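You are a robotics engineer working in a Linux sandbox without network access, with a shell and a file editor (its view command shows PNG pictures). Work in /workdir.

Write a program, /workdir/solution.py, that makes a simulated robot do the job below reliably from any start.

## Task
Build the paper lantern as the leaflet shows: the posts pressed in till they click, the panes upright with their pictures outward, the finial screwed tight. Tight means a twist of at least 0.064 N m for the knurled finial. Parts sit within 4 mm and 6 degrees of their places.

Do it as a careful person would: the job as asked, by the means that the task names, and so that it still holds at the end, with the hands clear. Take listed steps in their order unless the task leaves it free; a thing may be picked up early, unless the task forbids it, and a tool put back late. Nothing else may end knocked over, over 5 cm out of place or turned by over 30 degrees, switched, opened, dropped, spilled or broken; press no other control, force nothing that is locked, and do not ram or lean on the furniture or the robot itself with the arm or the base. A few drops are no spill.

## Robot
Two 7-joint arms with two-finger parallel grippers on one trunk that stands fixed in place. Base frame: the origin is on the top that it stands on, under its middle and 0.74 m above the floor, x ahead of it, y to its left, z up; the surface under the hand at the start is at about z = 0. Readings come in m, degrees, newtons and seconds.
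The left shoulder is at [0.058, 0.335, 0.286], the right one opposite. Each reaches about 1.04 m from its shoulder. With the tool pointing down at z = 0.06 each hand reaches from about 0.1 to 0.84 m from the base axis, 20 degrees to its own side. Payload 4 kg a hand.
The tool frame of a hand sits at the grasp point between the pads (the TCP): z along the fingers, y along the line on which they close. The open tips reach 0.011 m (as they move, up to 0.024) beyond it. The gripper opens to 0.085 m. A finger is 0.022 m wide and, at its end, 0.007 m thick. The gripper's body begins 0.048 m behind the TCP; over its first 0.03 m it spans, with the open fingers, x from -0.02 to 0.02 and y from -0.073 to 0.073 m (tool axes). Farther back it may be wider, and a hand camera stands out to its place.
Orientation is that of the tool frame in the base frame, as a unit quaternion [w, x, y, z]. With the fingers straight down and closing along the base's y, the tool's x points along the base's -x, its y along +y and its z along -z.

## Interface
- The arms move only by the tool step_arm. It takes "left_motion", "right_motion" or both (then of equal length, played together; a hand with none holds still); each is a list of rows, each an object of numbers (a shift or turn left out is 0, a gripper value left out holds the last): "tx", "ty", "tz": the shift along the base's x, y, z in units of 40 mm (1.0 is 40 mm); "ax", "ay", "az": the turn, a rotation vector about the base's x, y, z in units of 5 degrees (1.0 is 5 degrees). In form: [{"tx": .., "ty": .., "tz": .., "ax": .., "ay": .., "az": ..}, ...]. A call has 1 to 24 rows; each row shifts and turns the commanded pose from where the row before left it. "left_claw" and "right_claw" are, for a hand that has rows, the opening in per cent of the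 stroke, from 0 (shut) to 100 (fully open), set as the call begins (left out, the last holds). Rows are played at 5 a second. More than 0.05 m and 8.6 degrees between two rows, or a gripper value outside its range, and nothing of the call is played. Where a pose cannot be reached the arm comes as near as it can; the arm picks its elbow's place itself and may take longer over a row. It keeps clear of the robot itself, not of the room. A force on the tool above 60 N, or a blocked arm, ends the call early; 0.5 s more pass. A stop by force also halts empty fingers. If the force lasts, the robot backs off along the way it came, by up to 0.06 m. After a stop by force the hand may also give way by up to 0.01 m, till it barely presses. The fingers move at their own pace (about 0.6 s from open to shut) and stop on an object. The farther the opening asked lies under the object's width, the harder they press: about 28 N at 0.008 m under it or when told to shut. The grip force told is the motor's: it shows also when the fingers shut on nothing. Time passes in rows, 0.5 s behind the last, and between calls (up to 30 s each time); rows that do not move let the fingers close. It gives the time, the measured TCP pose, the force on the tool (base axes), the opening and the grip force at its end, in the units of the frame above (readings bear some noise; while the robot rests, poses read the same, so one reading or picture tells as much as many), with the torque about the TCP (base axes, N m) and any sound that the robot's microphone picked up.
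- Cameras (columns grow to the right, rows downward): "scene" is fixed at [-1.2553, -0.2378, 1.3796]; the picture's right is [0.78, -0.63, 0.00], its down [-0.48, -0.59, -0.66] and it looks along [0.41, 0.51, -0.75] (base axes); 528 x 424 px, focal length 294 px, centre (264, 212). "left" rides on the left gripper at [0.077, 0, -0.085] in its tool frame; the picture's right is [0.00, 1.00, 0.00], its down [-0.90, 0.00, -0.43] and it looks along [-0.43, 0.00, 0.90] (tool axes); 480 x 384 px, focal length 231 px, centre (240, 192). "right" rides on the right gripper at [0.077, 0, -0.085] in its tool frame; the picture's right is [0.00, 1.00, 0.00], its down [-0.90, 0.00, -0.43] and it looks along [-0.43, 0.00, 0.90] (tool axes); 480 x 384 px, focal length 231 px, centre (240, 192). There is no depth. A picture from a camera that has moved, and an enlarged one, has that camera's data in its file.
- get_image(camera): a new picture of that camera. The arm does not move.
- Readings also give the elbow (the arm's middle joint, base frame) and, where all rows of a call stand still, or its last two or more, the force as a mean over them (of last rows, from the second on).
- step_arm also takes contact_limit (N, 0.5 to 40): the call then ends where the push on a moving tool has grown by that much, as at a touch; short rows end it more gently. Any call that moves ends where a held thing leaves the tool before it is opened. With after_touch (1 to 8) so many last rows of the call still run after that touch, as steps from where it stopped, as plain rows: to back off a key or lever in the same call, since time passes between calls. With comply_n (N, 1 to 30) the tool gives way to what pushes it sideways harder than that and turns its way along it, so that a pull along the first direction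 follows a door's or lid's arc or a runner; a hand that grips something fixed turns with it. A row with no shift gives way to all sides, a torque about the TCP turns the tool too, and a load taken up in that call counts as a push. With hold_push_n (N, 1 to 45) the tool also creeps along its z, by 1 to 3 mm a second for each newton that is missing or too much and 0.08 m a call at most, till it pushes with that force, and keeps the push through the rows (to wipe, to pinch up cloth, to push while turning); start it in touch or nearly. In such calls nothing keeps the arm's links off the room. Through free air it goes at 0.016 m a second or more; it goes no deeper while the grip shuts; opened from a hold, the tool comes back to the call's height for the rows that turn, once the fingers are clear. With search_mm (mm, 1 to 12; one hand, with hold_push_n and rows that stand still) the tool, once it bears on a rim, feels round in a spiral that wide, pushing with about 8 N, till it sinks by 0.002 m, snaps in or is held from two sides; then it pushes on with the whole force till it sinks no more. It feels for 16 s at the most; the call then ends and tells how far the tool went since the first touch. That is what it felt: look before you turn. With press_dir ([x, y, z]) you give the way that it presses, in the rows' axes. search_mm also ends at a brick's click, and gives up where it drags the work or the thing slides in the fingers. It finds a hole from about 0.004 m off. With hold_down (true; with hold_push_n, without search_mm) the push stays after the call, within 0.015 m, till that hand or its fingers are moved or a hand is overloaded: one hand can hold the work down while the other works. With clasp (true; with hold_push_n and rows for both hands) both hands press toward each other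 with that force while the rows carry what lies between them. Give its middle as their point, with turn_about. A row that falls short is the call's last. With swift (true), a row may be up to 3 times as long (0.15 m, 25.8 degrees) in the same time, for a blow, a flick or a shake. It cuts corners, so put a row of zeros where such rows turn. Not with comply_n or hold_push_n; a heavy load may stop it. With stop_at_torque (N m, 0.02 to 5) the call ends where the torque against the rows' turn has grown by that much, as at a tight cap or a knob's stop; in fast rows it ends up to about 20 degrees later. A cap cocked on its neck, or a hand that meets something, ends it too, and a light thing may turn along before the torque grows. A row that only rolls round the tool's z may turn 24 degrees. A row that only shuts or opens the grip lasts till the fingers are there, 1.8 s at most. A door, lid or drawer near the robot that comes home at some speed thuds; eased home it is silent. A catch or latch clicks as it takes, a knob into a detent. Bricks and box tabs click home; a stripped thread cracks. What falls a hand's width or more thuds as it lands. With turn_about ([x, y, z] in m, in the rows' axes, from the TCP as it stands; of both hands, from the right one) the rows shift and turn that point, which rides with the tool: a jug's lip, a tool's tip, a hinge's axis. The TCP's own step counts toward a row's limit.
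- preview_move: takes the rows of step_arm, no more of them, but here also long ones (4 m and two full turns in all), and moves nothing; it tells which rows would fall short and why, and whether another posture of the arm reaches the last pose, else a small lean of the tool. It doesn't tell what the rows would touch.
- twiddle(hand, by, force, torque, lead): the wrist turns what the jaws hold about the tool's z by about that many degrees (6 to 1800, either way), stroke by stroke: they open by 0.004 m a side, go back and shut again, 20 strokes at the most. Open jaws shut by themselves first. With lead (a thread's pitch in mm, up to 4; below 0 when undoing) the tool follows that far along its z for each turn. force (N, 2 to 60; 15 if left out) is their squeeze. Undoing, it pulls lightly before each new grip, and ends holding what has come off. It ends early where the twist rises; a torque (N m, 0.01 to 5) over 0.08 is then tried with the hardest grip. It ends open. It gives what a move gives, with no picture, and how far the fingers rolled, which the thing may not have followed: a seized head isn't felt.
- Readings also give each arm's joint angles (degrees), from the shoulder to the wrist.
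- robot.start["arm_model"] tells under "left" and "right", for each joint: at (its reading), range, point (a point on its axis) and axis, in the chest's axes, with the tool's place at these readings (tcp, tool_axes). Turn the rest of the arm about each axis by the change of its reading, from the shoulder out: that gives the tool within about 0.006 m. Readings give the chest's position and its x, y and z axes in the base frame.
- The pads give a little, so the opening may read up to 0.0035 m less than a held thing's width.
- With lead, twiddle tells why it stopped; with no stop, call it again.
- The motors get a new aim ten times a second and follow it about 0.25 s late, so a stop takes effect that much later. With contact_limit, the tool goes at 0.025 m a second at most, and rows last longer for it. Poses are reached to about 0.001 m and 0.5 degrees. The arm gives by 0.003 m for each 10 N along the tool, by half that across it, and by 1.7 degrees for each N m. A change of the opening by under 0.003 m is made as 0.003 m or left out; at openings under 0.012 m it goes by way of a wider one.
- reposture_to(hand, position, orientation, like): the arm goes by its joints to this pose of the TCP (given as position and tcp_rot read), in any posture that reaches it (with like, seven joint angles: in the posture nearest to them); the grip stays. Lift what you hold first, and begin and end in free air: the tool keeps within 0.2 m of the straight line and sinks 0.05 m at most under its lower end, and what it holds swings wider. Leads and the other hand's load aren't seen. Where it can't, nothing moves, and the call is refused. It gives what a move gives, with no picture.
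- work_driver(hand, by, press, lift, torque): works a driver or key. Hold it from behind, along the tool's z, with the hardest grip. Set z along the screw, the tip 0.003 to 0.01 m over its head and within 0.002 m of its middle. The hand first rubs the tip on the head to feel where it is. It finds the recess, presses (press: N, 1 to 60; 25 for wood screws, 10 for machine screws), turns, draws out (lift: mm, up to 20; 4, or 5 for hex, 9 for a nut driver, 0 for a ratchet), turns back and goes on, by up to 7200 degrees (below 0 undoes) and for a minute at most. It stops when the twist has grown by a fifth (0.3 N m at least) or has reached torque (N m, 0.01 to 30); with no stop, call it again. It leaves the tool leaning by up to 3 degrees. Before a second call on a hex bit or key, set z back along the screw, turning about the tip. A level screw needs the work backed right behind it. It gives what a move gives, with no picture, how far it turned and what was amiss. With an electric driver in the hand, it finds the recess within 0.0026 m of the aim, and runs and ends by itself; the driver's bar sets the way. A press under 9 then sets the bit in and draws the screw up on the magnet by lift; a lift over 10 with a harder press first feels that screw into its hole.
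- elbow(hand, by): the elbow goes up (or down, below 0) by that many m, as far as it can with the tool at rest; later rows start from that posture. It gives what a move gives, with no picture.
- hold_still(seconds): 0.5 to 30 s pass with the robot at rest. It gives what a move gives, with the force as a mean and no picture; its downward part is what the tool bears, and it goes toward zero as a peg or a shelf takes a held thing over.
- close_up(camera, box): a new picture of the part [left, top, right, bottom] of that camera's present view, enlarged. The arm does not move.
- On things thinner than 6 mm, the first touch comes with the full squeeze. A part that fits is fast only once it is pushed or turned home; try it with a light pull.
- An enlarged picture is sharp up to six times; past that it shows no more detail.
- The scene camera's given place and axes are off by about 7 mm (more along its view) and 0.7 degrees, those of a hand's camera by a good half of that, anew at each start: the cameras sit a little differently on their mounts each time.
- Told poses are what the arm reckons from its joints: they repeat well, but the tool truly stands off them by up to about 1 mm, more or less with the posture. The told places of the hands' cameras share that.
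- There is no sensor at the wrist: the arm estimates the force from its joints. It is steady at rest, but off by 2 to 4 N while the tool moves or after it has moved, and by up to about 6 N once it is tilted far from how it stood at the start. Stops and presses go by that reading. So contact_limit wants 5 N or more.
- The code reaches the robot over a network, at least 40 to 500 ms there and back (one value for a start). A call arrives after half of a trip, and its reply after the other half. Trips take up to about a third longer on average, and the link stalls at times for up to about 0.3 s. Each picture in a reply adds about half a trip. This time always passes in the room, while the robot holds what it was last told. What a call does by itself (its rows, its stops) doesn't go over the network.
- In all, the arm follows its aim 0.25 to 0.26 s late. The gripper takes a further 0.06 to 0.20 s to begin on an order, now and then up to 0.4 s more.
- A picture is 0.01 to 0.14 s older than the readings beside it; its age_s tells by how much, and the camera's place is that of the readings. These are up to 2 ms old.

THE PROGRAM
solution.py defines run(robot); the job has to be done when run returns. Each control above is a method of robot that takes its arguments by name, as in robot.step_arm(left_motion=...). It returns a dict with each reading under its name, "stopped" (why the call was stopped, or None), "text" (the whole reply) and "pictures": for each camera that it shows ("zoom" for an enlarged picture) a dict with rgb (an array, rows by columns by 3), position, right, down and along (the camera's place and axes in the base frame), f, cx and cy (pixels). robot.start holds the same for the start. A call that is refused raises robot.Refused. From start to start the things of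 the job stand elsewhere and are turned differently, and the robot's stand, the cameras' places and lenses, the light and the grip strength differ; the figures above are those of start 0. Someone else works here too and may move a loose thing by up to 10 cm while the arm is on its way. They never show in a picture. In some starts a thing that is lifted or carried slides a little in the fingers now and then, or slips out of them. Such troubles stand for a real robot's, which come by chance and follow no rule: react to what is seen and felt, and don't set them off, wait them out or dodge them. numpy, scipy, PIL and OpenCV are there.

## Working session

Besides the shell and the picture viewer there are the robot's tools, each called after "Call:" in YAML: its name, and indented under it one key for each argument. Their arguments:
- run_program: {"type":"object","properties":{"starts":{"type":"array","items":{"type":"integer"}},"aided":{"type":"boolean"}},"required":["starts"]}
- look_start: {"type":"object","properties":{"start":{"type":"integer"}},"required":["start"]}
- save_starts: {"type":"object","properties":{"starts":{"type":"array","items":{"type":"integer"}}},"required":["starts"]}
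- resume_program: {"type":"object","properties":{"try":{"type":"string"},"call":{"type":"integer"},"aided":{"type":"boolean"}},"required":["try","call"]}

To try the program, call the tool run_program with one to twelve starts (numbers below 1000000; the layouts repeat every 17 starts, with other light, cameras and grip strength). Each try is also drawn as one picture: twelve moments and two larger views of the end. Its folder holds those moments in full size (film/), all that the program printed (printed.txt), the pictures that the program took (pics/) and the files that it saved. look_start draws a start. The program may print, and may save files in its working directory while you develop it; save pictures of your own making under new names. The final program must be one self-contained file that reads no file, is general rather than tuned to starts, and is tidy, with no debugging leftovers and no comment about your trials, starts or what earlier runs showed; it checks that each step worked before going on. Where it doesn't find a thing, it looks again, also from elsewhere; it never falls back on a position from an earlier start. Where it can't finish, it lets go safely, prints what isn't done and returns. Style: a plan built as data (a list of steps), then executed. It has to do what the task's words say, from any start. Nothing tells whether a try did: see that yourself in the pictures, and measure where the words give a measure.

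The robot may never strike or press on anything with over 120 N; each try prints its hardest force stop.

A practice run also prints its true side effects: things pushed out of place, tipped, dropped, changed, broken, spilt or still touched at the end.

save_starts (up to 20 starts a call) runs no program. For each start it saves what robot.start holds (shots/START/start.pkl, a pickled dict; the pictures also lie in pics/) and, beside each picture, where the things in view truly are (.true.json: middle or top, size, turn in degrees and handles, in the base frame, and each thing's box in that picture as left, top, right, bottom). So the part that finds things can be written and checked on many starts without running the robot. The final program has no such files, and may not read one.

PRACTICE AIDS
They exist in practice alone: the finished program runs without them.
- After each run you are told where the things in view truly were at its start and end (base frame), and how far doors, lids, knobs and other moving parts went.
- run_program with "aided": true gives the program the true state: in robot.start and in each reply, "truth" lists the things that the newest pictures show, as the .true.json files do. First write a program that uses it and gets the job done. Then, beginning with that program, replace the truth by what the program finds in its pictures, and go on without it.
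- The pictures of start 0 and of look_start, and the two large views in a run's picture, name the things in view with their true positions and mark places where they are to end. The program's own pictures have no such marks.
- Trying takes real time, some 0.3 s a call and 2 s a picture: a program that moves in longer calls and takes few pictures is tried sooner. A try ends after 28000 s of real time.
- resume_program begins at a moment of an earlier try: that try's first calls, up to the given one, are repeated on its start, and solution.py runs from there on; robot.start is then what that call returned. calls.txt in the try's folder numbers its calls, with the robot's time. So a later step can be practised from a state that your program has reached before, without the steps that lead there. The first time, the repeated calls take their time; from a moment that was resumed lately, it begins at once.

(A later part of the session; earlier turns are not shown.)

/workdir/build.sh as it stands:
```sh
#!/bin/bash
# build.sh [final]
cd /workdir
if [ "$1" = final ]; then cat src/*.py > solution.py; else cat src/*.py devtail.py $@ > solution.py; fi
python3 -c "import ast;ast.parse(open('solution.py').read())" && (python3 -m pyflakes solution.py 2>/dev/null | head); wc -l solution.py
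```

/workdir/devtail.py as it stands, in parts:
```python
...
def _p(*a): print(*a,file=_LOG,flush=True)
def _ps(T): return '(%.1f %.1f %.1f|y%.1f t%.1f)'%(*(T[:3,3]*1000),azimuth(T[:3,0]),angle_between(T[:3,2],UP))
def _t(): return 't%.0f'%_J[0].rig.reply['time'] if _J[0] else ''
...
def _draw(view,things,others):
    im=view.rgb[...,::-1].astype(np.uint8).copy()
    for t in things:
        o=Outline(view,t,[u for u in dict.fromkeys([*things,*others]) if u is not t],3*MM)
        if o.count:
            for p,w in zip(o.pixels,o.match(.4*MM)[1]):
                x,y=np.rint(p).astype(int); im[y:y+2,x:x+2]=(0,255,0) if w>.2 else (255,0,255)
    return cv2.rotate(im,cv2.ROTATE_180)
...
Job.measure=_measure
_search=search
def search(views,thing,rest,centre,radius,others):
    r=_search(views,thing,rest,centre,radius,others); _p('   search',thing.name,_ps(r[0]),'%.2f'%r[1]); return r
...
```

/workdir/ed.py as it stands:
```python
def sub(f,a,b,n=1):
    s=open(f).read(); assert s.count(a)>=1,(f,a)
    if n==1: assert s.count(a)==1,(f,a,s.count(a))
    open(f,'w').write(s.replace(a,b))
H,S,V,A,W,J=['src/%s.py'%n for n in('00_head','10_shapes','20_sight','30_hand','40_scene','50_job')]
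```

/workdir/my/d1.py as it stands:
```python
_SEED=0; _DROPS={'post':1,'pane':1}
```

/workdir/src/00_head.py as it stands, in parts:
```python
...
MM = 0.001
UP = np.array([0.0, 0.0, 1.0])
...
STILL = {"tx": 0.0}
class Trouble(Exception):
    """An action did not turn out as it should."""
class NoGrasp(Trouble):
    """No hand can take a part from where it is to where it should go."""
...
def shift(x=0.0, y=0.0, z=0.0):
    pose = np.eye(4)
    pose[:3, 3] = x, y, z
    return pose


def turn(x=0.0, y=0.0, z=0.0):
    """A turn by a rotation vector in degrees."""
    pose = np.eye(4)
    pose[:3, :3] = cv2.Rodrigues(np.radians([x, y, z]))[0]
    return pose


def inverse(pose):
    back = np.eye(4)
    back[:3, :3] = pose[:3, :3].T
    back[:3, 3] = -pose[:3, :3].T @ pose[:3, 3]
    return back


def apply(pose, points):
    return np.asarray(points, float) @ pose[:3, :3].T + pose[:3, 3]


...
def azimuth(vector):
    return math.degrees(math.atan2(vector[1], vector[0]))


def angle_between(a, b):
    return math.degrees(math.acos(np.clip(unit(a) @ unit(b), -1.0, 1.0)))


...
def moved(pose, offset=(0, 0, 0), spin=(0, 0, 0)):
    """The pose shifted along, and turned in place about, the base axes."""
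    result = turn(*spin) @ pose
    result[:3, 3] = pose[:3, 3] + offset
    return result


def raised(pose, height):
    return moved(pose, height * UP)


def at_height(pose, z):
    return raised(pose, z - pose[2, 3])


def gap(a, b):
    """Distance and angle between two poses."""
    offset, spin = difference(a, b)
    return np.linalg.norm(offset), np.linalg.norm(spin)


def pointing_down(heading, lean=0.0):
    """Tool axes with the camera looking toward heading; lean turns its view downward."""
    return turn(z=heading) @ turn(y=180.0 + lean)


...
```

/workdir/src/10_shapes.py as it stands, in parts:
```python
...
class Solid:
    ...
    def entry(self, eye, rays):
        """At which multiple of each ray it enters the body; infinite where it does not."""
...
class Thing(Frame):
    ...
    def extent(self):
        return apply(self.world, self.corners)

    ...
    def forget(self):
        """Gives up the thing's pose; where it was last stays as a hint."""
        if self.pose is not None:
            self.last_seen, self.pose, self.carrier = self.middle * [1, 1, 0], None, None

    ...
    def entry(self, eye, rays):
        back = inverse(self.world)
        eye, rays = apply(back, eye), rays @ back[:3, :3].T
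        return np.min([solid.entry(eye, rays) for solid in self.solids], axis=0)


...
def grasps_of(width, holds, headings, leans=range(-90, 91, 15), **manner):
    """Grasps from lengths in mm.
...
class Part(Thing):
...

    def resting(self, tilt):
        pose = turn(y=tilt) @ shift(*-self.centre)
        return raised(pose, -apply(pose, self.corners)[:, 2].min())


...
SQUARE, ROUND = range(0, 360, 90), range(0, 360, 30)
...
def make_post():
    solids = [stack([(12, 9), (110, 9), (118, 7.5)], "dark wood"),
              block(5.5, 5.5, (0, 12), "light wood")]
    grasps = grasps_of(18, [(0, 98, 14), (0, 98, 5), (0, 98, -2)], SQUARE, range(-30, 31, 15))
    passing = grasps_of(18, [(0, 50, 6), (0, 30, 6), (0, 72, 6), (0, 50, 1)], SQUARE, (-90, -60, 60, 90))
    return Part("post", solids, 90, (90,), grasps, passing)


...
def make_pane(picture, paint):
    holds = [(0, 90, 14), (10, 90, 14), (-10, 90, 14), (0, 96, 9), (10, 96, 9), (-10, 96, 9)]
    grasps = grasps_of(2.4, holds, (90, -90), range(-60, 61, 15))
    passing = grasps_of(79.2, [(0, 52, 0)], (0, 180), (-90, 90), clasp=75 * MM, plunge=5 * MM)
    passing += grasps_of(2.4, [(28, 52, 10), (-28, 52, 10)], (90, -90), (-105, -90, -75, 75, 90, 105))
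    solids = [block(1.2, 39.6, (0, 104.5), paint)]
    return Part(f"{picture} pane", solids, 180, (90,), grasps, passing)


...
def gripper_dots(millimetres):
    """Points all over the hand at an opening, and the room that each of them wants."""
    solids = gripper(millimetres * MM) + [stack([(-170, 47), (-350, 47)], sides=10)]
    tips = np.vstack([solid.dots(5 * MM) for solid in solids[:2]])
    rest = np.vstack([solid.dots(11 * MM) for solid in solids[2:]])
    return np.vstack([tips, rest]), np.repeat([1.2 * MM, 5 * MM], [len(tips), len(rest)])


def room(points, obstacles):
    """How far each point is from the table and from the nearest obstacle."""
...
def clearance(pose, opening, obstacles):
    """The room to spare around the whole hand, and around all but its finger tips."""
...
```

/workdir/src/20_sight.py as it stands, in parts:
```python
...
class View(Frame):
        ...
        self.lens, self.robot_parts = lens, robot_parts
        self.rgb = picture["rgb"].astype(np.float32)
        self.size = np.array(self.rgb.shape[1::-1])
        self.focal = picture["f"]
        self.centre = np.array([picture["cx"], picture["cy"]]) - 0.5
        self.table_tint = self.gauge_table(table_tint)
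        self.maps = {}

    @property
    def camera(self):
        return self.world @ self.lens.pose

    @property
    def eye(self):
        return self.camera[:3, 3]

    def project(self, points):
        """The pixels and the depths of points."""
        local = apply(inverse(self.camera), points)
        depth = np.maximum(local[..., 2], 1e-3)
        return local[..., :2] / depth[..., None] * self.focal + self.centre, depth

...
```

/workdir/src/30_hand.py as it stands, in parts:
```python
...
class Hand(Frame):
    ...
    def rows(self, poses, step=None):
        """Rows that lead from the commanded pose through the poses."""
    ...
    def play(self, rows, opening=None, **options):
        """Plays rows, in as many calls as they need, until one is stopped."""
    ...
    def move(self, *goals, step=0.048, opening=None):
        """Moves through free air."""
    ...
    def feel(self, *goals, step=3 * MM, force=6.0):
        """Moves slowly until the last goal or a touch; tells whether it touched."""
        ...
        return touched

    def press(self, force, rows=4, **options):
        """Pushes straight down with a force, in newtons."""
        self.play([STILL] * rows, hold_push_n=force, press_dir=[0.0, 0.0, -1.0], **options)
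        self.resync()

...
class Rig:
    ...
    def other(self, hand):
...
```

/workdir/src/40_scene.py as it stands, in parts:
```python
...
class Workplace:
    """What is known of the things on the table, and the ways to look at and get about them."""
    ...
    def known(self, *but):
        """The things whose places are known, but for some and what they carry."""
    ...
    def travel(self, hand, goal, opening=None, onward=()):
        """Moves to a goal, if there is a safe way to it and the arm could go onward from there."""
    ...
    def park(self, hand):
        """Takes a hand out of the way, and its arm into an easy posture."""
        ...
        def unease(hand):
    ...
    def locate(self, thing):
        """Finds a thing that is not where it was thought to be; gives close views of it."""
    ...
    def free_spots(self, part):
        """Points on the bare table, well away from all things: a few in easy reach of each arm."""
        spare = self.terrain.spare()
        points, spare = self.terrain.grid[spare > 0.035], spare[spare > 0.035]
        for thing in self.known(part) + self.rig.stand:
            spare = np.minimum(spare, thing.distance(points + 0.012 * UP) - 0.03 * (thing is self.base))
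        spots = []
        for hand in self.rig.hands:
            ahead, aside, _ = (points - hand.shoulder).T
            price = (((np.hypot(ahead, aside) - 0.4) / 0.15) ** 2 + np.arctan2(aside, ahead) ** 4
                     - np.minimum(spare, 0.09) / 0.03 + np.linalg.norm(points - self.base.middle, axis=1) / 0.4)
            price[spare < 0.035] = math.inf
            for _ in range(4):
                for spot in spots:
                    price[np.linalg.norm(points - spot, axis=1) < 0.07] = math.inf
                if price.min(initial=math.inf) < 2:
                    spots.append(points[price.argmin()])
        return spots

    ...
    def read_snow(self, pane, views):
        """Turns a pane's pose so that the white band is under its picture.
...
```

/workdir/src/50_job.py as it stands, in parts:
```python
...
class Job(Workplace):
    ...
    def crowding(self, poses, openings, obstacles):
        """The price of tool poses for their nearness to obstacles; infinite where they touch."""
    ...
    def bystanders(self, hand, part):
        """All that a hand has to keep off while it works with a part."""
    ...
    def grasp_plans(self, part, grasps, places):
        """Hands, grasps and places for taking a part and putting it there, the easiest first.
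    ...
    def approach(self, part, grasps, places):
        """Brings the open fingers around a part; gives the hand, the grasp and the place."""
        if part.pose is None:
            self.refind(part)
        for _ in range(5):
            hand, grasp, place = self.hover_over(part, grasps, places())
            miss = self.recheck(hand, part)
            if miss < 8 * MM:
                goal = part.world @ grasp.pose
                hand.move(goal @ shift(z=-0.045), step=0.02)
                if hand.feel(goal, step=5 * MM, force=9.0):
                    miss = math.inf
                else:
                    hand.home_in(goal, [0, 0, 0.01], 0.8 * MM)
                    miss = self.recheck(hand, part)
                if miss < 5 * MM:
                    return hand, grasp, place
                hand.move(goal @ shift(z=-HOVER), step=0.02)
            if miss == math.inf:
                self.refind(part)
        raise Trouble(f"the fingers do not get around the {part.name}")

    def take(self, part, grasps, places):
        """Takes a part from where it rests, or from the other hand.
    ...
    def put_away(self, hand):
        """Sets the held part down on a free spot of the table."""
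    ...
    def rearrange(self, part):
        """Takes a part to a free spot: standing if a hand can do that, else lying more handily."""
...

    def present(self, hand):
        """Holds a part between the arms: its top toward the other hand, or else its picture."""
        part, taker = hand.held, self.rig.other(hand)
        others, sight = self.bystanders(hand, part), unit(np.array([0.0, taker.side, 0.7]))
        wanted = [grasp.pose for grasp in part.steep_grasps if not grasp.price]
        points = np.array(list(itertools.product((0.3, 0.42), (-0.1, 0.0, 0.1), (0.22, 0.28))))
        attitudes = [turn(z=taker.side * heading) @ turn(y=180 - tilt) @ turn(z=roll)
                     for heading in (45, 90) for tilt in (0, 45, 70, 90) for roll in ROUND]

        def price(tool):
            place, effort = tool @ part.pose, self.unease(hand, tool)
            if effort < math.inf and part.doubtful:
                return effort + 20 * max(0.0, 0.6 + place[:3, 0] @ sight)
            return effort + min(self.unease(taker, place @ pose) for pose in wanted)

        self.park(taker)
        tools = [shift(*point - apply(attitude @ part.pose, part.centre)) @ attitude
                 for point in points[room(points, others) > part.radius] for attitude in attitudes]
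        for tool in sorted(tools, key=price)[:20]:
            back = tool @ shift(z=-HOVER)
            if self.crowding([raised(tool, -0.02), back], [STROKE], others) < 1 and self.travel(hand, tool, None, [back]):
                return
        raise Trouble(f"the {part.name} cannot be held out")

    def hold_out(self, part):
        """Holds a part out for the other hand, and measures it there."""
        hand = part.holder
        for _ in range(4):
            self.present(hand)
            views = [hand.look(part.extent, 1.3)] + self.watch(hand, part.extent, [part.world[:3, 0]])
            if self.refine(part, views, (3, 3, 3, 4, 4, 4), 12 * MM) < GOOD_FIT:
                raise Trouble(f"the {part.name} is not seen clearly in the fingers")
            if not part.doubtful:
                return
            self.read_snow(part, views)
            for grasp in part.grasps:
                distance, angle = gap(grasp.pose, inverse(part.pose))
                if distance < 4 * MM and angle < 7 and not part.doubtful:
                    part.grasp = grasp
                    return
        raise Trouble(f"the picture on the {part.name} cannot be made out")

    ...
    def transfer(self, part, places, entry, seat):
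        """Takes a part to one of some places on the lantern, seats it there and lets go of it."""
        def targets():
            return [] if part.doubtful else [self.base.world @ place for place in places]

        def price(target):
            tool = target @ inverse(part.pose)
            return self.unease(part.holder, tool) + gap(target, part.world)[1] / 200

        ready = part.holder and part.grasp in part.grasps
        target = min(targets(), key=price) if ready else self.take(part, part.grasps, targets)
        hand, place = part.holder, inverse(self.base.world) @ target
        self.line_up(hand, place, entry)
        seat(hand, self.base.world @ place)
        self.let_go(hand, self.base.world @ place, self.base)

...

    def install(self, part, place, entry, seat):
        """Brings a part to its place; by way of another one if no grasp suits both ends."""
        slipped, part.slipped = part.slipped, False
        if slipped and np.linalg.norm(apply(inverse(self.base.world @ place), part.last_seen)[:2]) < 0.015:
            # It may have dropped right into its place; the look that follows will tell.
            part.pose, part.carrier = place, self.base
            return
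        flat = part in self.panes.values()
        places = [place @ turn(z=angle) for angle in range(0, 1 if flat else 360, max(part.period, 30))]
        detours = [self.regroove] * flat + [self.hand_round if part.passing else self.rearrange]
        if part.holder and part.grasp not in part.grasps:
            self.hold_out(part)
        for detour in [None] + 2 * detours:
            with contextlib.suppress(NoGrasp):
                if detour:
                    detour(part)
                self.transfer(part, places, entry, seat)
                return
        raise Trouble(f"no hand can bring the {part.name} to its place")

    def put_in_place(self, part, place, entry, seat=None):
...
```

```bash
cd /workdir && cat > /tmp/e7.py <<'EOF'
import sys; sys.path.insert(0,'/workdir')
from ed import *
sub(S,'''    passing = grasps_of(18, [(0, 50, 6), (0, 30, 6), (0, 72, 6), (0, 50, 1)], SQUARE, (-90, -60, 60, 90))
''','''    holds = [(0, z, depth) for depth in (6, 1) for z in (50, 34, 66, 22)]
    passing = grasps_of(18, holds, SQUARE, (-110, -90, -65, 65, 90, 110))
''')
sub(S,'''    passing = grasps_of(79.2, [(0, 52, 0)], (0, 180), (-90, 90), clasp=75 * MM, plunge=5 * MM)
    passing += grasps_of(2.4, [(28, 52, 10), (-28, 52, 10)], (90, -90), (-105, -90, -75, 75, 90, 105))
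''','''    passing = grasps_of(79.2, [(0, 52.25, 0), (0, 38, 0), (0, 66.5, 0)], (0, 180), (-90, 90),
                        clasp=75 * MM, plunge=5 * MM)
    passing += grasps_of(2.4, [(28, 52.25, 8), (-28, 52.25, 8)], (90, -90), (-120, -90, -60, 60, 90, 120))
    upside_down = shift(z=104.5 * MM) @ turn(x=180)
    passing += grasps + [dataclasses.replace(grasp, pose=upside_down @ grasp.pose) for grasp in grasps]
''')
sub(J,'''            self.read_snow(part, views)
            for grasp in part.grasps:
                distance, angle = gap(grasp.pose, inverse(part.pose))
                if distance < 4 * MM and angle < 7 and not part.doubtful:
                    part.grasp = grasp
                    return
''','''            self.read_snow(part, views)
            part.grasp = min(part.passing, key=lambda grasp: np.dot(gap(grasp.pose, inverse(part.pose)), (1, MM)))
            if part.ready:
                return
''')
sub(S,'''    def resting(self, tilt):''','''    @property
    def ready(self):
        """Whether a hand holds it as it is to be fitted."""
        return self.holder is not None and self.grasp in self.grasps and not self.doubtful

    def resting(self, tilt):''')
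sub(J,'''        ready = part.holder and part.grasp in part.grasps
        target = min(targets(), key=price) if ready else self.take(part, part.grasps, targets)
''','''        target = min(targets(), key=price) if part.ready else None
        if target is None or price(target) == math.inf:
            target = self.take(part, part.grasps, targets)
''')
sub(J,'if part.holder and part.grasp not in part.grasps:','if part.holder and not part.ready:')
sub(J,'''        detours = [self.regroove] * flat + [self.hand_round if part.passing else self.rearrange]
        if part.holder and not part.ready:
            self.hold_out(part)
        for detour in [None] + 2 * detours:
            with contextlib.suppress(NoGrasp):
                if detour:
                    detour(part)
                self.transfer(part, places, entry, seat)
                return
        raise Trouble(f"no hand can bring the {part.name} to its place")
''','''        if part.holder and not part.ready:
            self.hold_out(part)
        for _ in range(5):
            with contextlib.suppress(NoGrasp):
                self.transfer(part, places, entry, seat)
                return
            self.improve(part)
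        raise Trouble(f"no hand can bring the {part.name} to its place")
''')
sub(J,'''    def install(self, part, place, entry, seat):''','''    def improve(self, part):
        """Brings a part into a better position to be taken, by the simplest means that serves."""
        means = [self.regroove] if part in self.panes.values() else []
        means += [self.hand_round if part.passing else self.rearrange]
        means += [self.drag_clear] if part.carrier is None else []
        for action in means:
            with contextlib.suppress(NoGrasp):
                action(part)
                return
        if part.holder:
            self.put_away(part.holder)
        else:
            part.forget()
        raise Trouble(f"no hand gets at the {part.name}")

    def install(self, part, place, entry, seat):''')
sub(J,'''        for _ in range(4):
            if not self.finial.upright:
                self.rearrange(self.finial)''','''        for _ in range(5):
            if not self.finial.upright:
                self.improve(self.finial)''')
sub(J,'''    def present(self, hand):''','''    def slides(self, part):
        """Level shifts that meet no obstacle and give a lying part more room, the best first."""
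        others = self.known(part) + self.rig.stand + [self.terrain]
        dots = apply(raised(part.world, 2 * MM), part.solids[0].dots(0.01))
        least = min(room(dots, others).min(), 0.0) - 0.5 * MM
        body = self.known(part) + self.rig.stand

        def price(offset):
            flat = (dots + offset) * [1, 1, 0]
            low = min(thing.distance(flat + 0.01 * UP).min() for thing in body)
            high = room(np.array([(part.middle + offset) * [1, 1, 0] + 0.1 * UP]), others)[0]
            return max(0.03 - low, 0) / 0.015 + max(0.1 - high, 0) / 0.02 + np.linalg.norm(offset) / 0.1

        found = []
        for angle in range(0, 360, 15):
            for length in np.arange(1, 16) * 0.01:
                offset = apply(turn(z=angle), [length, 0, 0])
                if room(dots + offset, others).min() < least or (part.middle + offset)[0] < 0.12:
                    break
                if price(offset) < price(0 * offset) - 0.3:
                    found.append((price(offset), offset))
        return [offset for _, offset in sorted(found, key=lambda pair: pair[0])]

    def drag_plans(self, part):
        """Hands and tool poses for pressing on a lying part with shut fingers, with the shifts."""
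        sky, dots = part.middle + UP, gripper_dots(0)[0]
        spots = part.centre + np.array([(0, 0, 0), (0, 0, 1), (0, 0, -1), (0, 1, 0), (0, -1, 0)]) * (
            0.6 * (part.corners.max(0) - part.centre))
        rays = apply(part.world, spots) - sky
        starts = []
        for spot, depth, ray in zip(spots, part.entry(sky, rays), rays):
            for heading, lean, side in itertools.product(ROUND, (0, 20, 40), (-20, 0, 20)):
                attitude = pointing_down(heading, -lean) @ turn(x=side)
                tips = apply(attitude, dots)
                tool = shift(*sky + depth * ray - tips[tips[:, 2] < tips[:, 2].min() + MM].mean(axis=0)) @ attitude
                starts += [(self.unease(hand, tool) + np.linalg.norm(spot - part.centre) / 0.04, hand, tool)
                           for hand in self.rig.hands]
        starts = [start[1:] for start in sorted(starts, key=lambda start: start[0]) if start[0] < math.inf]
        clear = (start for start in starts if self.crowding(
            [raised(start[1], MM), raised(start[1], 0.05)], [0.0], self.bystanders(start[0], part)) < 1)
        starts, drop = list(itertools.islice(clear, 40)), part.extent[:, 2].min()
        for offset, (hand, tool) in itertools.product(self.slides(part)[:30], starts):
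            way = [moved(tool, share * offset - share * drop * UP) for share in (0.25, 0.5, 0.75, 1)]
            others = self.bystanders(hand, part)
            if self.unease(hand, way[-1]) < math.inf and all(clearance(pose, 0.0, others)[1] > 0 for pose in way):
                yield hand, tool, offset

    def drag_clear(self, part):
        """Slides a part that lies too close to other things, under the shut fingers."""
        for hand, tool, offset in itertools.islice(self.drag_plans(part), 0, 40, 5):
            self.park(self.rig.other(hand))
            if self.travel(hand, raised(tool, 0.05), 0.0, [tool, moved(tool, offset)]):
                hand.move(raised(tool, 0.012), step=0.02)
                hand.feel(raised(tool, -5 * MM), step=2 * MM, force=5.0)
                hand.press(7)
                hand.press(7, hand.rows([moved(hand.aim, offset)], 4 * MM))
                hand.move(raised(hand.aim, 0.06), step=0.015)
                part.pose = moved(part.pose, offset)
                self.locate(part)
                return
        raise NoGrasp(f"the {part.name} cannot be slid clear")

    def present(self, hand):''')
sub(A,'''    def press(self, force, rows=4, **options):
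        """Pushes straight down with a force, in newtons."""
        self.play([STILL] * rows, hold_push_n=force''','''    def press(self, force, rows=[STILL] * 4, **options):
        """Pushes straight down with a force, in newtons, for as long as the rows last."""
        self.play(rows, hold_push_n=force''')
import re
s=open(J).read(); s=re.sub(r'press\((\w+), rows=(\d+)\)',r'press(\1, [STILL] * \2)',s); open(J,'w').write(s)
EOF
python3 /tmp/e7.py; cat > my/ex1.py <<'EOF'
def EXTRA(job,part):
    t0=time.time(); out=''
    for k in range(2):
        r=next(job.drag_plans(part),None)
        if r is None: return out+'NO DRAG %.1f slides %d'%(time.time()-t0,len(job.slides(part)))
        out+='drag %s tilt%.0f %s '%(r[0].name,angle_between(r[1][:3,2],-UP),(r[2][:2]*1000).round())
        P=moved(part.pose,r[2]); m=apply(P,part.centre)
        if room(apply(at_height(P,0.0),part.corners)*[1,1,0]+.01*UP,job.known(part)).min()>0: P=shift(*m[:2])@turn(z=azimuth(P[:3,2]))@part.resting(90)
        part.pose=P
        if next(job.grasp_plans(part,part.passing or part.grasps,[raised(part.world,.1)]),None): return out+'OK %.1f'%(time.time()-t0)
    return out+'STILL NOT'
EOF
export OMP_NUM_THREADS=1; time SHOW=14 python3 o_gr.py post 60 my/ex1.py | grep -v '^no '; time SHOW=26 python3 o_gr.py pane 60 my/ex1.py | grep -v '^no '
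```

```text
post feasible 48 of 60 cpu max 2.7
   1 c[139. 132.   9.] tilt90 rel-base[-161.   32.] drag right tilt20 [  0. 130.] OK 0.8
   12 c[439. 258.   9.] tilt90 rel-base[139. 158.] drag left tilt20 [95. 55.] OK 1.4
   13 c[127.  98.   9.] tilt90 rel-base[-123.   -2.] drag left tilt20 [-126.   34.] OK 1.3
   15 c[ 190. -281.    9.] tilt90 rel-base[-110.  -81.] drag left tilt20 [-28.  28.] OK 1.0
   26 c[ 344. -243.    9.] tilt90 rel-base[  44. -143.] drag right tilt40 [-21. -77.] OK 1.8
   34 c[160. 231.   9.] tilt90 rel-base[-123.   90.] drag right tilt20 [40. 69.] OK 2.0
   36 c[ 189. -145.    9.] tilt90 rel-base[-111. -145.] drag right tilt20 [-30.  52.] OK 1.3
   37 c[ 181. -107.    9.] tilt90 rel-base[-119. -107.] drag left tilt0 [-71.  71.] OK 0.9
   41 c[ 239. -119.    9.] tilt90 rel-base[ -61. -119.] drag left tilt20 [-97. -26.] OK 1.2
   46 c[448.  44.   9.] tilt90 rel-base[148. -56.] drag left tilt44 [97. 26.] OK 1.9
   53 c[ 187. -412.    9.] tilt90 rel-base[-113. -412.] drag left tilt20 [ 16. -58.] OK 0.9
   55 c[451. -87.   9.] tilt90 rel-base[151. -87.] drag right tilt0 [50.  0.] OK 1.0
pane feasible 36 of 60 cpu max 4.8
   1 c[392. 338.   1.] tilt90 rel-base[ 92. 238.] drag left tilt20 [110.   0.] OK 1.1
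   2 c[181. 465.   1.] tilt90 rel-base[-119.  465.] drag left tilt44 [ 75. 130.] drag left tilt28 [-10.  17.] STILL NOT
   5 c[ 145. -131.    1.] tilt90 rel-base[-155. -131.] drag left tilt20 [ -34. -126.] OK 1.1
   6 c[236. 282.  23.] tilt90 rel-base[-14. 232.] NO DRAG 0.5 slides 0
   10 c[ 132. -133.    1.] tilt90 rel-base[-168. -133.] drag left tilt20 [ -39. -145.] OK 1.0
   11 c[354. 438.   1.] tilt90 rel-base[ 54. 438.] drag left tilt28 [99. 99.] OK 0.9
   15 c[ 121. -174.    1.] tilt90 rel-base[-179.   26.] drag left tilt0 [ -36. -135.] OK 1.1
   23 c[228. 250.  23.] tilt90 rel-base[-22. 200.] NO DRAG 1.6 slides 0
   25 c[166. 439.   1.] tilt90 rel-base[-134.  339.] drag left tilt44 [23. 87.] NO DRAG 3.1 slides 0
   29 c[273. 321.  23.] tilt90 rel-base[-27. 221.] NO DRAG 1.1 slides 0
   31 c[149.  49.   1.] tilt90 rel-base[-151.   49.] drag left tilt20 [-29.   8.] NO DRAG 2.6 slides 0
   33 c[392. 187.   1.] tilt90 rel-base[ 92. 237.] drag right tilt0 [80.  0.] OK 1.0
   34 c[492. 263.   1.] tilt90 rel-base[209. 122.] drag left tilt20 [  60. -104.] OK 1.0
   35 c[157. 526.   1.] tilt90 rel-base[-143.  426.] drag left tilt44 [ 39. 145.] NO DRAG 2.1 slides 0
   37 c[478. 328.   1.] tilt90 rel-base[178. 328.] drag left tilt20 [110.   0.] OK 0.9
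   38 c[245. 195.  23.] tilt90 rel-base[-55. 195.] NO DRAG 2.3 slides 23
   40 c[372. 210.   1.] tilt90 rel-base[122. 160.] drag right tilt0 [145.  39.] OK 1.3
   43 c[ 134. -136.    1.] tilt90 rel-base[-166.  -36.] drag left tilt20 [  -0. -130.] OK 1.4
   46 c[275.  25.  26.] tilt77 rel-base[-25. -75.] drag right tilt0 [ -0. -10.] NO DRAG 3.6 slides 0
   47 c[120. 221.  18.] tilt107 rel-base[-130.  121.] drag right tilt0 [-14. -14.] drag right tilt0 [-70.   0.] OK 3.3
   49 c[ 122. -180.    1.] tilt90 rel-base[-178.   20.] drag left tilt0 [-16. -58.] OK 1.1
   56 c[444. -89.   9.] tilt90 rel-base[144. -89.] NO DRAG 0.5 slides 0
   57 c[372. 185.   1.] tilt90 rel-base[122. 135.] drag right tilt0 [100.   0.] OK 1.8
   58 c[ 161. -129.    1.] tilt90 rel-base[-139. -129.] drag left tilt20 [ -36. -135.] OK 1.1
real	0m34.471s
user	1m6.007s
sys	0m0.209s

real	0m50.200s
user	1m37.184s
sys	0m0.211s
```

```bash
cd /workdir && python3 - <<'EOF'
from ed import *
sub(J,"least = min(room(dots, others).min(), 0.0) - 0.5 * MM","least = min(room(dots, others).min(), 0.0) - 2.5 * MM")
D='devtail.py'
sub(D,"_search=search\n","""_td=Workplace.track_down
def _track(self,part,views,centre,radius,*a):
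    global fit
    keep=fit; fit=_fit; t0=_time.process_time()
    try: r=_td(self,part,views,centre,radius,*a)
    finally: fit=keep
    _N[0]+=1; ok=part.pose is not None
    _p('   track%03d %s'%(_N[0],_t()),part.name,'%.2f'%r,ok and _ps(part.world),ok and (part.middle*1000).round(),'r%.2f views %d call %d cpu%.1f'%(radius,len(views),self.rig.robot.n,_time.process_time()-t0),'true',[(t['centre'],t.get('tilt')) for k,h in _TR.items() if part.name.split()[-1] in k and part.name.split()[0] in k and 'rack' not in k and h for t in h[max(h)] if t.get('tilt',0)>5])
    cv2.imwrite('fits/%03d.jpg'%_N[0],np.hstack([_draw(v,[part]*ok,self.known()) for v in views[:4]]),[1,92])
    return r
Workplace.track_down=_track
def _noted(name):
    f=getattr(Job,name)
    def g(self,x,*a):
        _p('  >',name,getattr(x,'name',''),_t()); r=f(self,x,*a)
        if name=='read_snow': _p('   snow doubtful',x.doubtful,_ps(x.world))
        return r
    setattr(Job,name,g)
for _n in('drag_clear','hand_round','present','regroove','rearrange','put_away','read_snow'): _noted(_n)
_search=search
""")
EOF
echo "_SEED=0; _DROPS={'post':2,'pane':2}" > my/d1.py; ./build.sh my/x_drop.py my/d1.py
```

```text
2543 solution.py
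```

Call:
run_program:
  starts: [156,161,162,163,165]
  aided: true

```text
start 156: the program ran to its end; ended at 1095 s after 620 calls; force stops 0; side effects: none; picture: runs/024_start156/film.png
truly, at the start (base frame, m): battery tea light middle [0.123, 0.056, 0.019], turned -147.0 degrees; star pane middle [0.365, 0.336, 0.058], turned -94.0 degrees; tree pane middle [0.284, 0.225, 0.058], turned -94.0 degrees; moon pane middle [0.291, 0.341, 0.058], turned -94.0 degrees; house pane middle [0.364, 0.22, 0.058], turned -94.0 degrees; lantern roof middle [0.365, -0.213, 0.029], turned -105.0 degrees; grooved post middle [0.177, -0.227, 0.069], turned -103.0 degrees; grooved post middle [0.235, -0.241, 0.069], turned -103.0 degrees; grooved post middle [0.163, -0.286, 0.069], turned -103.0 degrees; grooved post middle [0.222, -0.299, 0.069], turned -103.0 degrees; knurled finial middle [0.407, -0.074, 0.012], turned -117.0 degrees; leaflet middle [0.604, -0.02, 0.133], turned -90.0 degrees; pane rack middle [0.324, 0.28, 0.011], turned -94.0 degrees; folded pink t-shirt middle [0.539, 0.335, 0.031], turned 91.0 degrees; folded pink t-shirt middle [0.54, 0.343, 0.01], turned 89.0 degrees; lantern base middle [0.3, 0.0, 0.013], turned -90.0 degrees
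truly, at the end (base frame, m): battery tea light middle [0.301, 0.0, 0.039], turned -147.0 degrees; star pane middle [0.255, 0.0, 0.078], turned -90.0 degrees; tree pane middle [0.3, -0.045, 0.078], turned 0.0 degrees; moon pane middle [0.301, 0.044, 0.078], turned 180.0 degrees; house pane middle [0.345, 0.001, 0.078], turned 90.0 degrees; lantern roof middle [0.3, 0.0, 0.153], turned -89.0 degrees; grooved post middle [0.345, -0.045, 0.073], turned -90.0 degrees; grooved post middle [0.255, 0.045, 0.073], turned -90.0 degrees; grooved post middle [0.345, 0.045, 0.073], turned 90.0 degrees; grooved post middle [0.255, -0.045, 0.073], turned 90.0 degrees; knurled finial middle [0.3, 0.0, 0.188], turned 112.0 degrees; teal pen cap middle [0.501, -0.674, 0.036], turned 90.0 degrees; pink t-shirt middle [0.529, 0.683, 0.03], its own corners (two of the hem, then the upper outer ends) [[0.564, 0.672, 0.002], [0.554, 0.614, 0.002], [0.573, 0.651, 0.023], [0.494, 0.683, 0.002]], the middle of its top edge [0.496, 0.62, 0.002], 21% lying open
pressing in post 1: the post has left the fingers
pressing in post 1: the post has left the fingers
pressing in post 4: the post has left the fingers
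sliding in the tree pane: the tree pane has left the fingers
sliding in the star pane: the star pane has left the fingers
The lantern is built.

start 161: the program ran to its end; ended at 1049 s after 691 calls; force stops 0; side effects: none; picture: runs/024_start161/film.png
truly, at the start (base frame, m): battery tea light middle [0.323, -0.302, 0.019], turned -164.0 degrees; star pane middle [0.355, 0.395, 0.058], turned -108.0 degrees; tree pane middle [0.249, 0.307, 0.058], turned -108.0 degrees; moon pane middle [0.284, 0.417, 0.058], turned -108.0 degrees; house pane middle [0.325, 0.282, 0.058], turned -108.0 degrees; lantern roof middle [0.422, -0.115, 0.029], turned -88.0 degrees; grooved post middle [0.249, -0.11, 0.069], turned -83.0 degrees; grooved post middle [0.309, -0.103, 0.069], turned -83.0 degrees; grooved post middle [0.256, -0.17, 0.069], turned -83.0 degrees; grooved post middle [0.315, -0.163, 0.069], turned -83.0 degrees; knurled finial middle [0.32, -0.016, 0.012], turned 34.0 degrees; post rack middle [0.282, -0.137, 0.011], turned -83.0 degrees; leaflet middle [0.604, 0.08, 0.133], turned -90.0 degrees; lantern base middle [0.3, 0.1, 0.013], turned -90.0 degrees; pane rack middle [0.302, 0.351, 0.011], turned -108.0 degrees; folded pink t-shirt middle [0.539, 0.435, 0.031], turned 91.0 degrees
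truly, at the end (base frame, m): battery tea light middle [0.299, 0.099, 0.039], turned -164.0 degrees; star pane middle [0.355, 0.394, 0.058], turned -108.0 degrees; tree pane middle [0.251, 0.306, 0.058], turned -108.0 degrees; moon pane middle [0.332, 0.279, 0.023], turned -131.0 degrees; house pane middle [0.344, 0.1, 0.078], turned 90.0 degrees; lantern roof middle [0.422, -0.115, 0.029], turned -88.0 degrees; grooved post middle [0.345, 0.145, 0.073], turned -90.0 degrees; grooved post middle [0.255, 0.055, 0.073], turned 180.0 degrees; grooved post middle [0.255, 0.145, 0.073], turned -90.0 degrees; grooved post middle [0.345, 0.055, 0.073], turned -90.0 degrees; knurled finial middle [0.419, 0.27, 0.016], turned -76.0 degrees; teal pen cap middle [0.501, -0.574, 0.036], turned 90.0 degrees; leaflet middle [0.297, -0.785, 0.133], turned 90.0 degrees; folded pink t-shirt middle [0.539, 0.435, 0.031], turned 91.0 degrees; peg board middle [0.53, -0.6, 0.012], turned 90.0 degrees; brass ring middle [0.56, -0.574, 0.016], turned 90.0 degrees
pressing in post 2: the post has left the fingers
pressing in post 2: the post does not sit in its place
pressing in post 4: the post has left the fingers
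sliding in the house pane: the house pane has left the fingers
sliding in the moon pane: the moon pane has left the fingers
sliding in the moon pane: no hand gets at the moon pane
sliding in the moon pane: no hand gets at the moon pane
sliding in the moon pane: no hand gets at the moon pane
sliding in the moon pane: no hand gets at the moon pane
sliding in the moon pane: no hand gets at the moon pane
sliding in the moon pane: no hand gets at the moon pane
sliding in the moon pane: no hand gets at the moon pane
Not done: sliding in the moon pane; sliding in the tree pane; sliding in the star pane; putting on the roof; putting on the finial; screwing the finial tight; standing clear

start 162: the program ran to its end; ended at 1412 s after 1036 calls; force stops 0; side effects: none; picture: runs/024_start162/film.png
truly, at the start (base frame, m): battery tea light middle [0.423, -0.183, 0.019], turned 80.0 degrees; star pane middle [0.204, 0.207, 0.058], turned -64.0 degrees; tree pane middle [0.189, 0.07, 0.058], turned -64.0 degrees; moon pane middle [0.137, 0.174, 0.058], turned -64.0 degrees; house pane middle [0.26, 0.105, 0.058], turned -64.0 degrees; lantern roof middle [0.413, -0.332, 0.029], turned -170.0 degrees; grooved post middle [0.201, -0.294, 0.069], turned -63.0 degrees; grooved post middle [0.254, -0.267, 0.069], turned -63.0 degrees; grooved post middle [0.228, -0.347, 0.069], turned -63.0 degrees; grooved post middle [0.281, -0.32, 0.069], turned -63.0 degrees; knurled finial middle [0.253, -0.437, 0.012], turned -125.0 degrees; lantern base middle [0.3, -0.1, 0.013], turned -90.0 degrees; leaflet middle [0.604, -0.12, 0.133], turned -90.0 degrees; post rack middle [0.241, -0.307, 0.011], turned -63.0 degrees; teal pen cap middle [0.501,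 -0.774, 0.036], turned 90.0 degrees; pane rack middle [0.196, 0.138, 0.011], turned -64.0 degrees
truly, at the end (base frame, m): battery tea light middle [0.307, -0.111, 0.039], turned 40.0 degrees; star pane middle [0.262, -0.103, 0.078], turned -99.0 degrees; tree pane middle [0.254, -0.262, 0.023], turned 12.0 degrees; moon pane middle [0.314, -0.067, 0.078], turned 171.0 degrees; house pane middle [0.351, -0.117, 0.078], turned 81.0 degrees; lantern roof middle [0.306, -0.111, 0.153], turned 171.0 degrees; grooved post middle [0.269, -0.059, 0.073], turned 171.0 degrees; grooved post middle [0.255, -0.148, 0.073], turned -99.0 degrees; grooved post middle [0.358, -0.073, 0.073], turned 170.0 degrees; grooved post middle [0.344, -0.162, 0.073], turned -100.0 degrees; knurled finial middle [0.306, -0.111, 0.188], turned 70.0 degrees; pink t-shirt middle [0.529, 0.584, 0.03], its own corners (two of the hem, then the upper outer ends) [[0.563, 0.572, 0.002], [0.554, 0.514, 0.002], [0.573, 0.551, 0.023], [0.494, 0.583, 0.002]], the middle of its top edge [0.496, 0.52, 0.002], 21% lying open; teal pen cap middle [0.501, -0.774, 0.036], turned 90.0 degrees
pressing in post 1: the post has left the fingers
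pressing in post 1: the post does not sit in its place
pressing in post 3: the post has left the fingers
sliding in the tree pane: the tree pane has left the fingers
sliding in the star pane: the star pane has left the fingers
sliding in the star pane: the star pane and its place are not seen clearly
The lantern is built.

start 163: the program ran to its end; ended at 1126 s after 709 calls; force stops 0; side effects: lantern moon is still touched; picture: runs/024_start163/film.png
truly, at the start (base frame, m): battery tea light middle [0.446, -0.02, 0.019], turned 62.0 degrees; star pane middle [0.246, 0.321, 0.058], turned -74.0 degrees; tree pane middle [0.207, 0.189, 0.058], turned -74.0 degrees; moon pane middle [0.175, 0.301, 0.058], turned -74.0 degrees; house pane middle [0.284, 0.212, 0.058], turned -74.0 degrees; lantern roof middle [0.42, -0.251, 0.029], turned -89.0 degrees; grooved post middle [0.308, -0.161, 0.069], turned -110.0 degrees; grooved post middle [0.231, -0.197, 0.069], turned -110.0 degrees; grooved post middle [0.288, -0.217, 0.069], turned -110.0 degrees; folded pink t-shirt middle [0.539, 0.335, 0.031], turned 91.0 degrees; leaflet middle [0.604, -0.02, 0.133], turned -90.0 degrees; post rack middle [0.27, -0.179, 0.011], turned -110.0 degrees; pane rack middle [0.227, 0.255, 0.011], turned -74.0 degrees; lantern base middle [0.3, 0.0, 0.013], turned -90.0 degrees
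truly, at the end (base frame, m): battery tea light middle [0.299, -0.001, 0.039], turned 62.0 degrees; star pane middle [0.24, 0.32, 0.058], turned -73.0 degrees; tree pane middle [0.205, 0.188, 0.058], turned -73.0 degrees; moon pane middle [0.168, 0.298, 0.07], turned -74.0 degrees; house pane middle [0.345, 0.001, 0.078], turned -90.0 degrees; lantern roof middle [0.42, -0.251, 0.029], turned -89.0 degrees; grooved post middle [0.255, -0.045, 0.073], turned 180.0 degrees; grooved post middle [0.345, -0.045, 0.073], turned -90.0 degrees; grooved post middle [0.345, 0.045, 0.073], turned -90.0 degrees; grooved post middle [0.255, 0.045, 0.073], turned -90.0 degrees; knurled finial middle [0.39, 0.18, 0.016], turned -135.0 degrees; pane rack middle [0.223, 0.254, 0.011], turned -73.0 degrees; lantern base middle [0.3, 0.0, 0.013], turned -90.0 degrees; folded pink t-shirt middle [0.539, 0.335, 0.031], turned 91.0 degrees; folded pink t-shirt middle [0.54, 0.344, 0.01], turned 89.0 degrees; pink t-shirt middle [0.528, 0.684, 0.03], its own corners (two of the hem, then the upper outer ends) [[0.563, 0.672, 0.002], [0.554, 0.614, 0.002], [0.573, 0.651, 0.023], [0.494, 0.683, 0.002]], the middle of its top edge [0.496, 0.62, 0.002], 21% lying open
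standing the finial up: the finial has left the fingers
pressing in post 3: the post has left the fingers
pressing in post 4: the post has left the fingers
pressing in post 4: the post does not sit in its place
sliding in the house pane: the house pane has left the fingers
sliding in the house pane: no hand gets at the house pane
sliding in the house pane: no hand gets at the house pane
sliding in the house pane: no hand gets at the house pane
sliding in the moon pane: the right hand did not arrive: out of reach
sliding in the moon pane: the right hand did not arrive: out of reach
sliding in the moon pane: the right hand did not arrive: out of reach
sliding in the moon pane: the right hand did not arrive: out of reach
sliding in the moon pane: the right hand did not arrive: out of reach
sliding in the moon pane: the right hand did not arrive: out of reach
sliding in the moon pane: the right hand did not arrive: out of reach
sliding in the moon pane: the right hand did not arrive: out of reach
letting go: the right hand did not arrive: out of reach
letting go: the right hand did not arrive: out of reach
letting go: the right hand did not arrive: out of reach
letting go: the right hand did not arrive: out of reach
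letting go: the right hand did not arrive: out of reach
letting go: the right hand did not arrive: out of reach
letting go: the right hand did not arrive: out of reach
letting go: the right hand did not arrive: out of reach
Not done: sliding in the moon pane; sliding in the tree pane; sliding in the star pane; putting on the roof; putting on the finial; screwing the finial tight; standing clear

start 165: the program ran to its end; ended at 1301 s after 810 calls; force stops 0; side effects: none; picture: runs/024_start165/film.png
truly, at the start (base frame, m): battery tea light middle [0.175, 0.151, 0.019], turned 156.0 degrees; star pane middle [0.325, 0.373, 0.058], turned -94.0 degrees; tree pane middle [0.244, 0.262, 0.058], turned -94.0 degrees; moon pane middle [0.251, 0.378, 0.058], turned -94.0 degrees; house pane middle [0.323, 0.257, 0.058], turned -94.0 degrees; lantern roof middle [0.402, -0.109, 0.029], turned -88.0 degrees; grooved post middle [0.123, -0.08, 0.069], turned -62.0 degrees; grooved post middle [0.176, -0.052, 0.069], turned -62.0 degrees; grooved post middle [0.151, -0.133, 0.069], turned -62.0 degrees; grooved post middle [0.204, -0.105, 0.069], turned -62.0 degrees; knurled finial middle [0.459, 0.114, 0.012], turned -163.0 degrees; folded pink t-shirt middle [0.539, 0.435, 0.031], turned 91.0 degrees; pane rack middle [0.285, 0.317, 0.011], turned -94.0 degrees; folded pink t-shirt middle [0.54, 0.444, 0.01], turned 89.0 degrees; lantern base middle [0.3, 0.1, 0.013], turned -90.0 degrees; leaflet middle [0.604, 0.08, 0.133], turned -90.0 degrees
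truly, at the end (base frame, m): battery tea light middle [0.301, 0.101, 0.039], turned 96.0 degrees; star pane middle [0.255, 0.1, 0.078], turned -90.0 degrees; tree pane middle [0.3, 0.055, 0.078], turned 0.0 degrees; moon pane middle [0.301, 0.145, 0.078], turned -180.0 degrees; house pane middle [0.344, 0.101, 0.078], turned 90.0 degrees; lantern roof middle [0.3, 0.1, 0.153], turned -89.0 degrees; grooved post middle [0.255, 0.055, 0.073], turned -90.0 degrees; grooved post middle [0.345, 0.145, 0.073], turned -90.0 degrees; grooved post middle [0.345, 0.055, 0.073], turned -89.0 degrees; grooved post middle [0.255, 0.145, 0.073], turned -90.0 degrees; knurled finial middle [0.3, 0.1, 0.188], turned 31.0 degrees; teal pen cap middle [0.501, -0.574, 0.036], turned 90.0 degrees; leaflet middle [0.297, -0.785, 0.133], turned 90.0 degrees; peg board middle [0.53, -0.6, 0.012], turned 90.0 degrees; folded pink t-shirt middle [0.539, 0.435, 0.031], turned 91.0 degrees; brass ring middle [0.56, -0.574, 0.016], turned 90.0 degrees
pressing in post 2: the post has left the fingers
pressing in post 2: no hand gets at the post
pressing in post 4: the post has left the fingers
pressing in post 4: the post does not sit in its place
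sliding in the house pane: the house pane has left the fingers
sliding in the tree pane: the tree pane has left the fingers
The lantern is built.
```

```bash
cd /workdir && ls && wc -l src/*.py devtail.py && rm -rf my/src_024 && cp -r src my/src_024 && ls runs 2>/dev/null | tail -8; cat lg.sh
```

```text
build.sh
cstat.py
dat.py
devtail.py
dv.py
ed.py
lc.sh
lg.sh
lib0.py
log.txt
mm.py
mont.py
my
o_cal.py
o_col.py
o_exp.py
o_f2.py
o_feas.py
o_gr.py
o_lay.py
o_lost.py
o_map.py
o_over.py
o_shape.py
o_shape2.py
o_side.py
o_slips.py
o_sur.py
o_tpl.py
off.py
pics
runs
shots
solution.py
src
start0
t_survey.py
tab.py
tile.py
tr.py
   131 src/00_head.py
   291 src/10_shapes.py
   495 src/20_sight.py
   262 src/30_hand.py
   479 src/40_scene.py
   745 src/50_job.py
   115 devtail.py
  2518 total
023_start162
023_start163
023_start165
024_start156
024_start161
024_start162
024_start163
024_start165
#!/bin/bash
# lg.sh run_start [from-pattern] [lines] : log without call lines
f=runs/$1/log.txt
if [ -n "$2" ]; then awk -v p="$2" 'index($0,p){f=1} f' $f; else cat $f; fi | grep -v '^      #' | cut -c1-${W:-170} | head -${3:-60}
```

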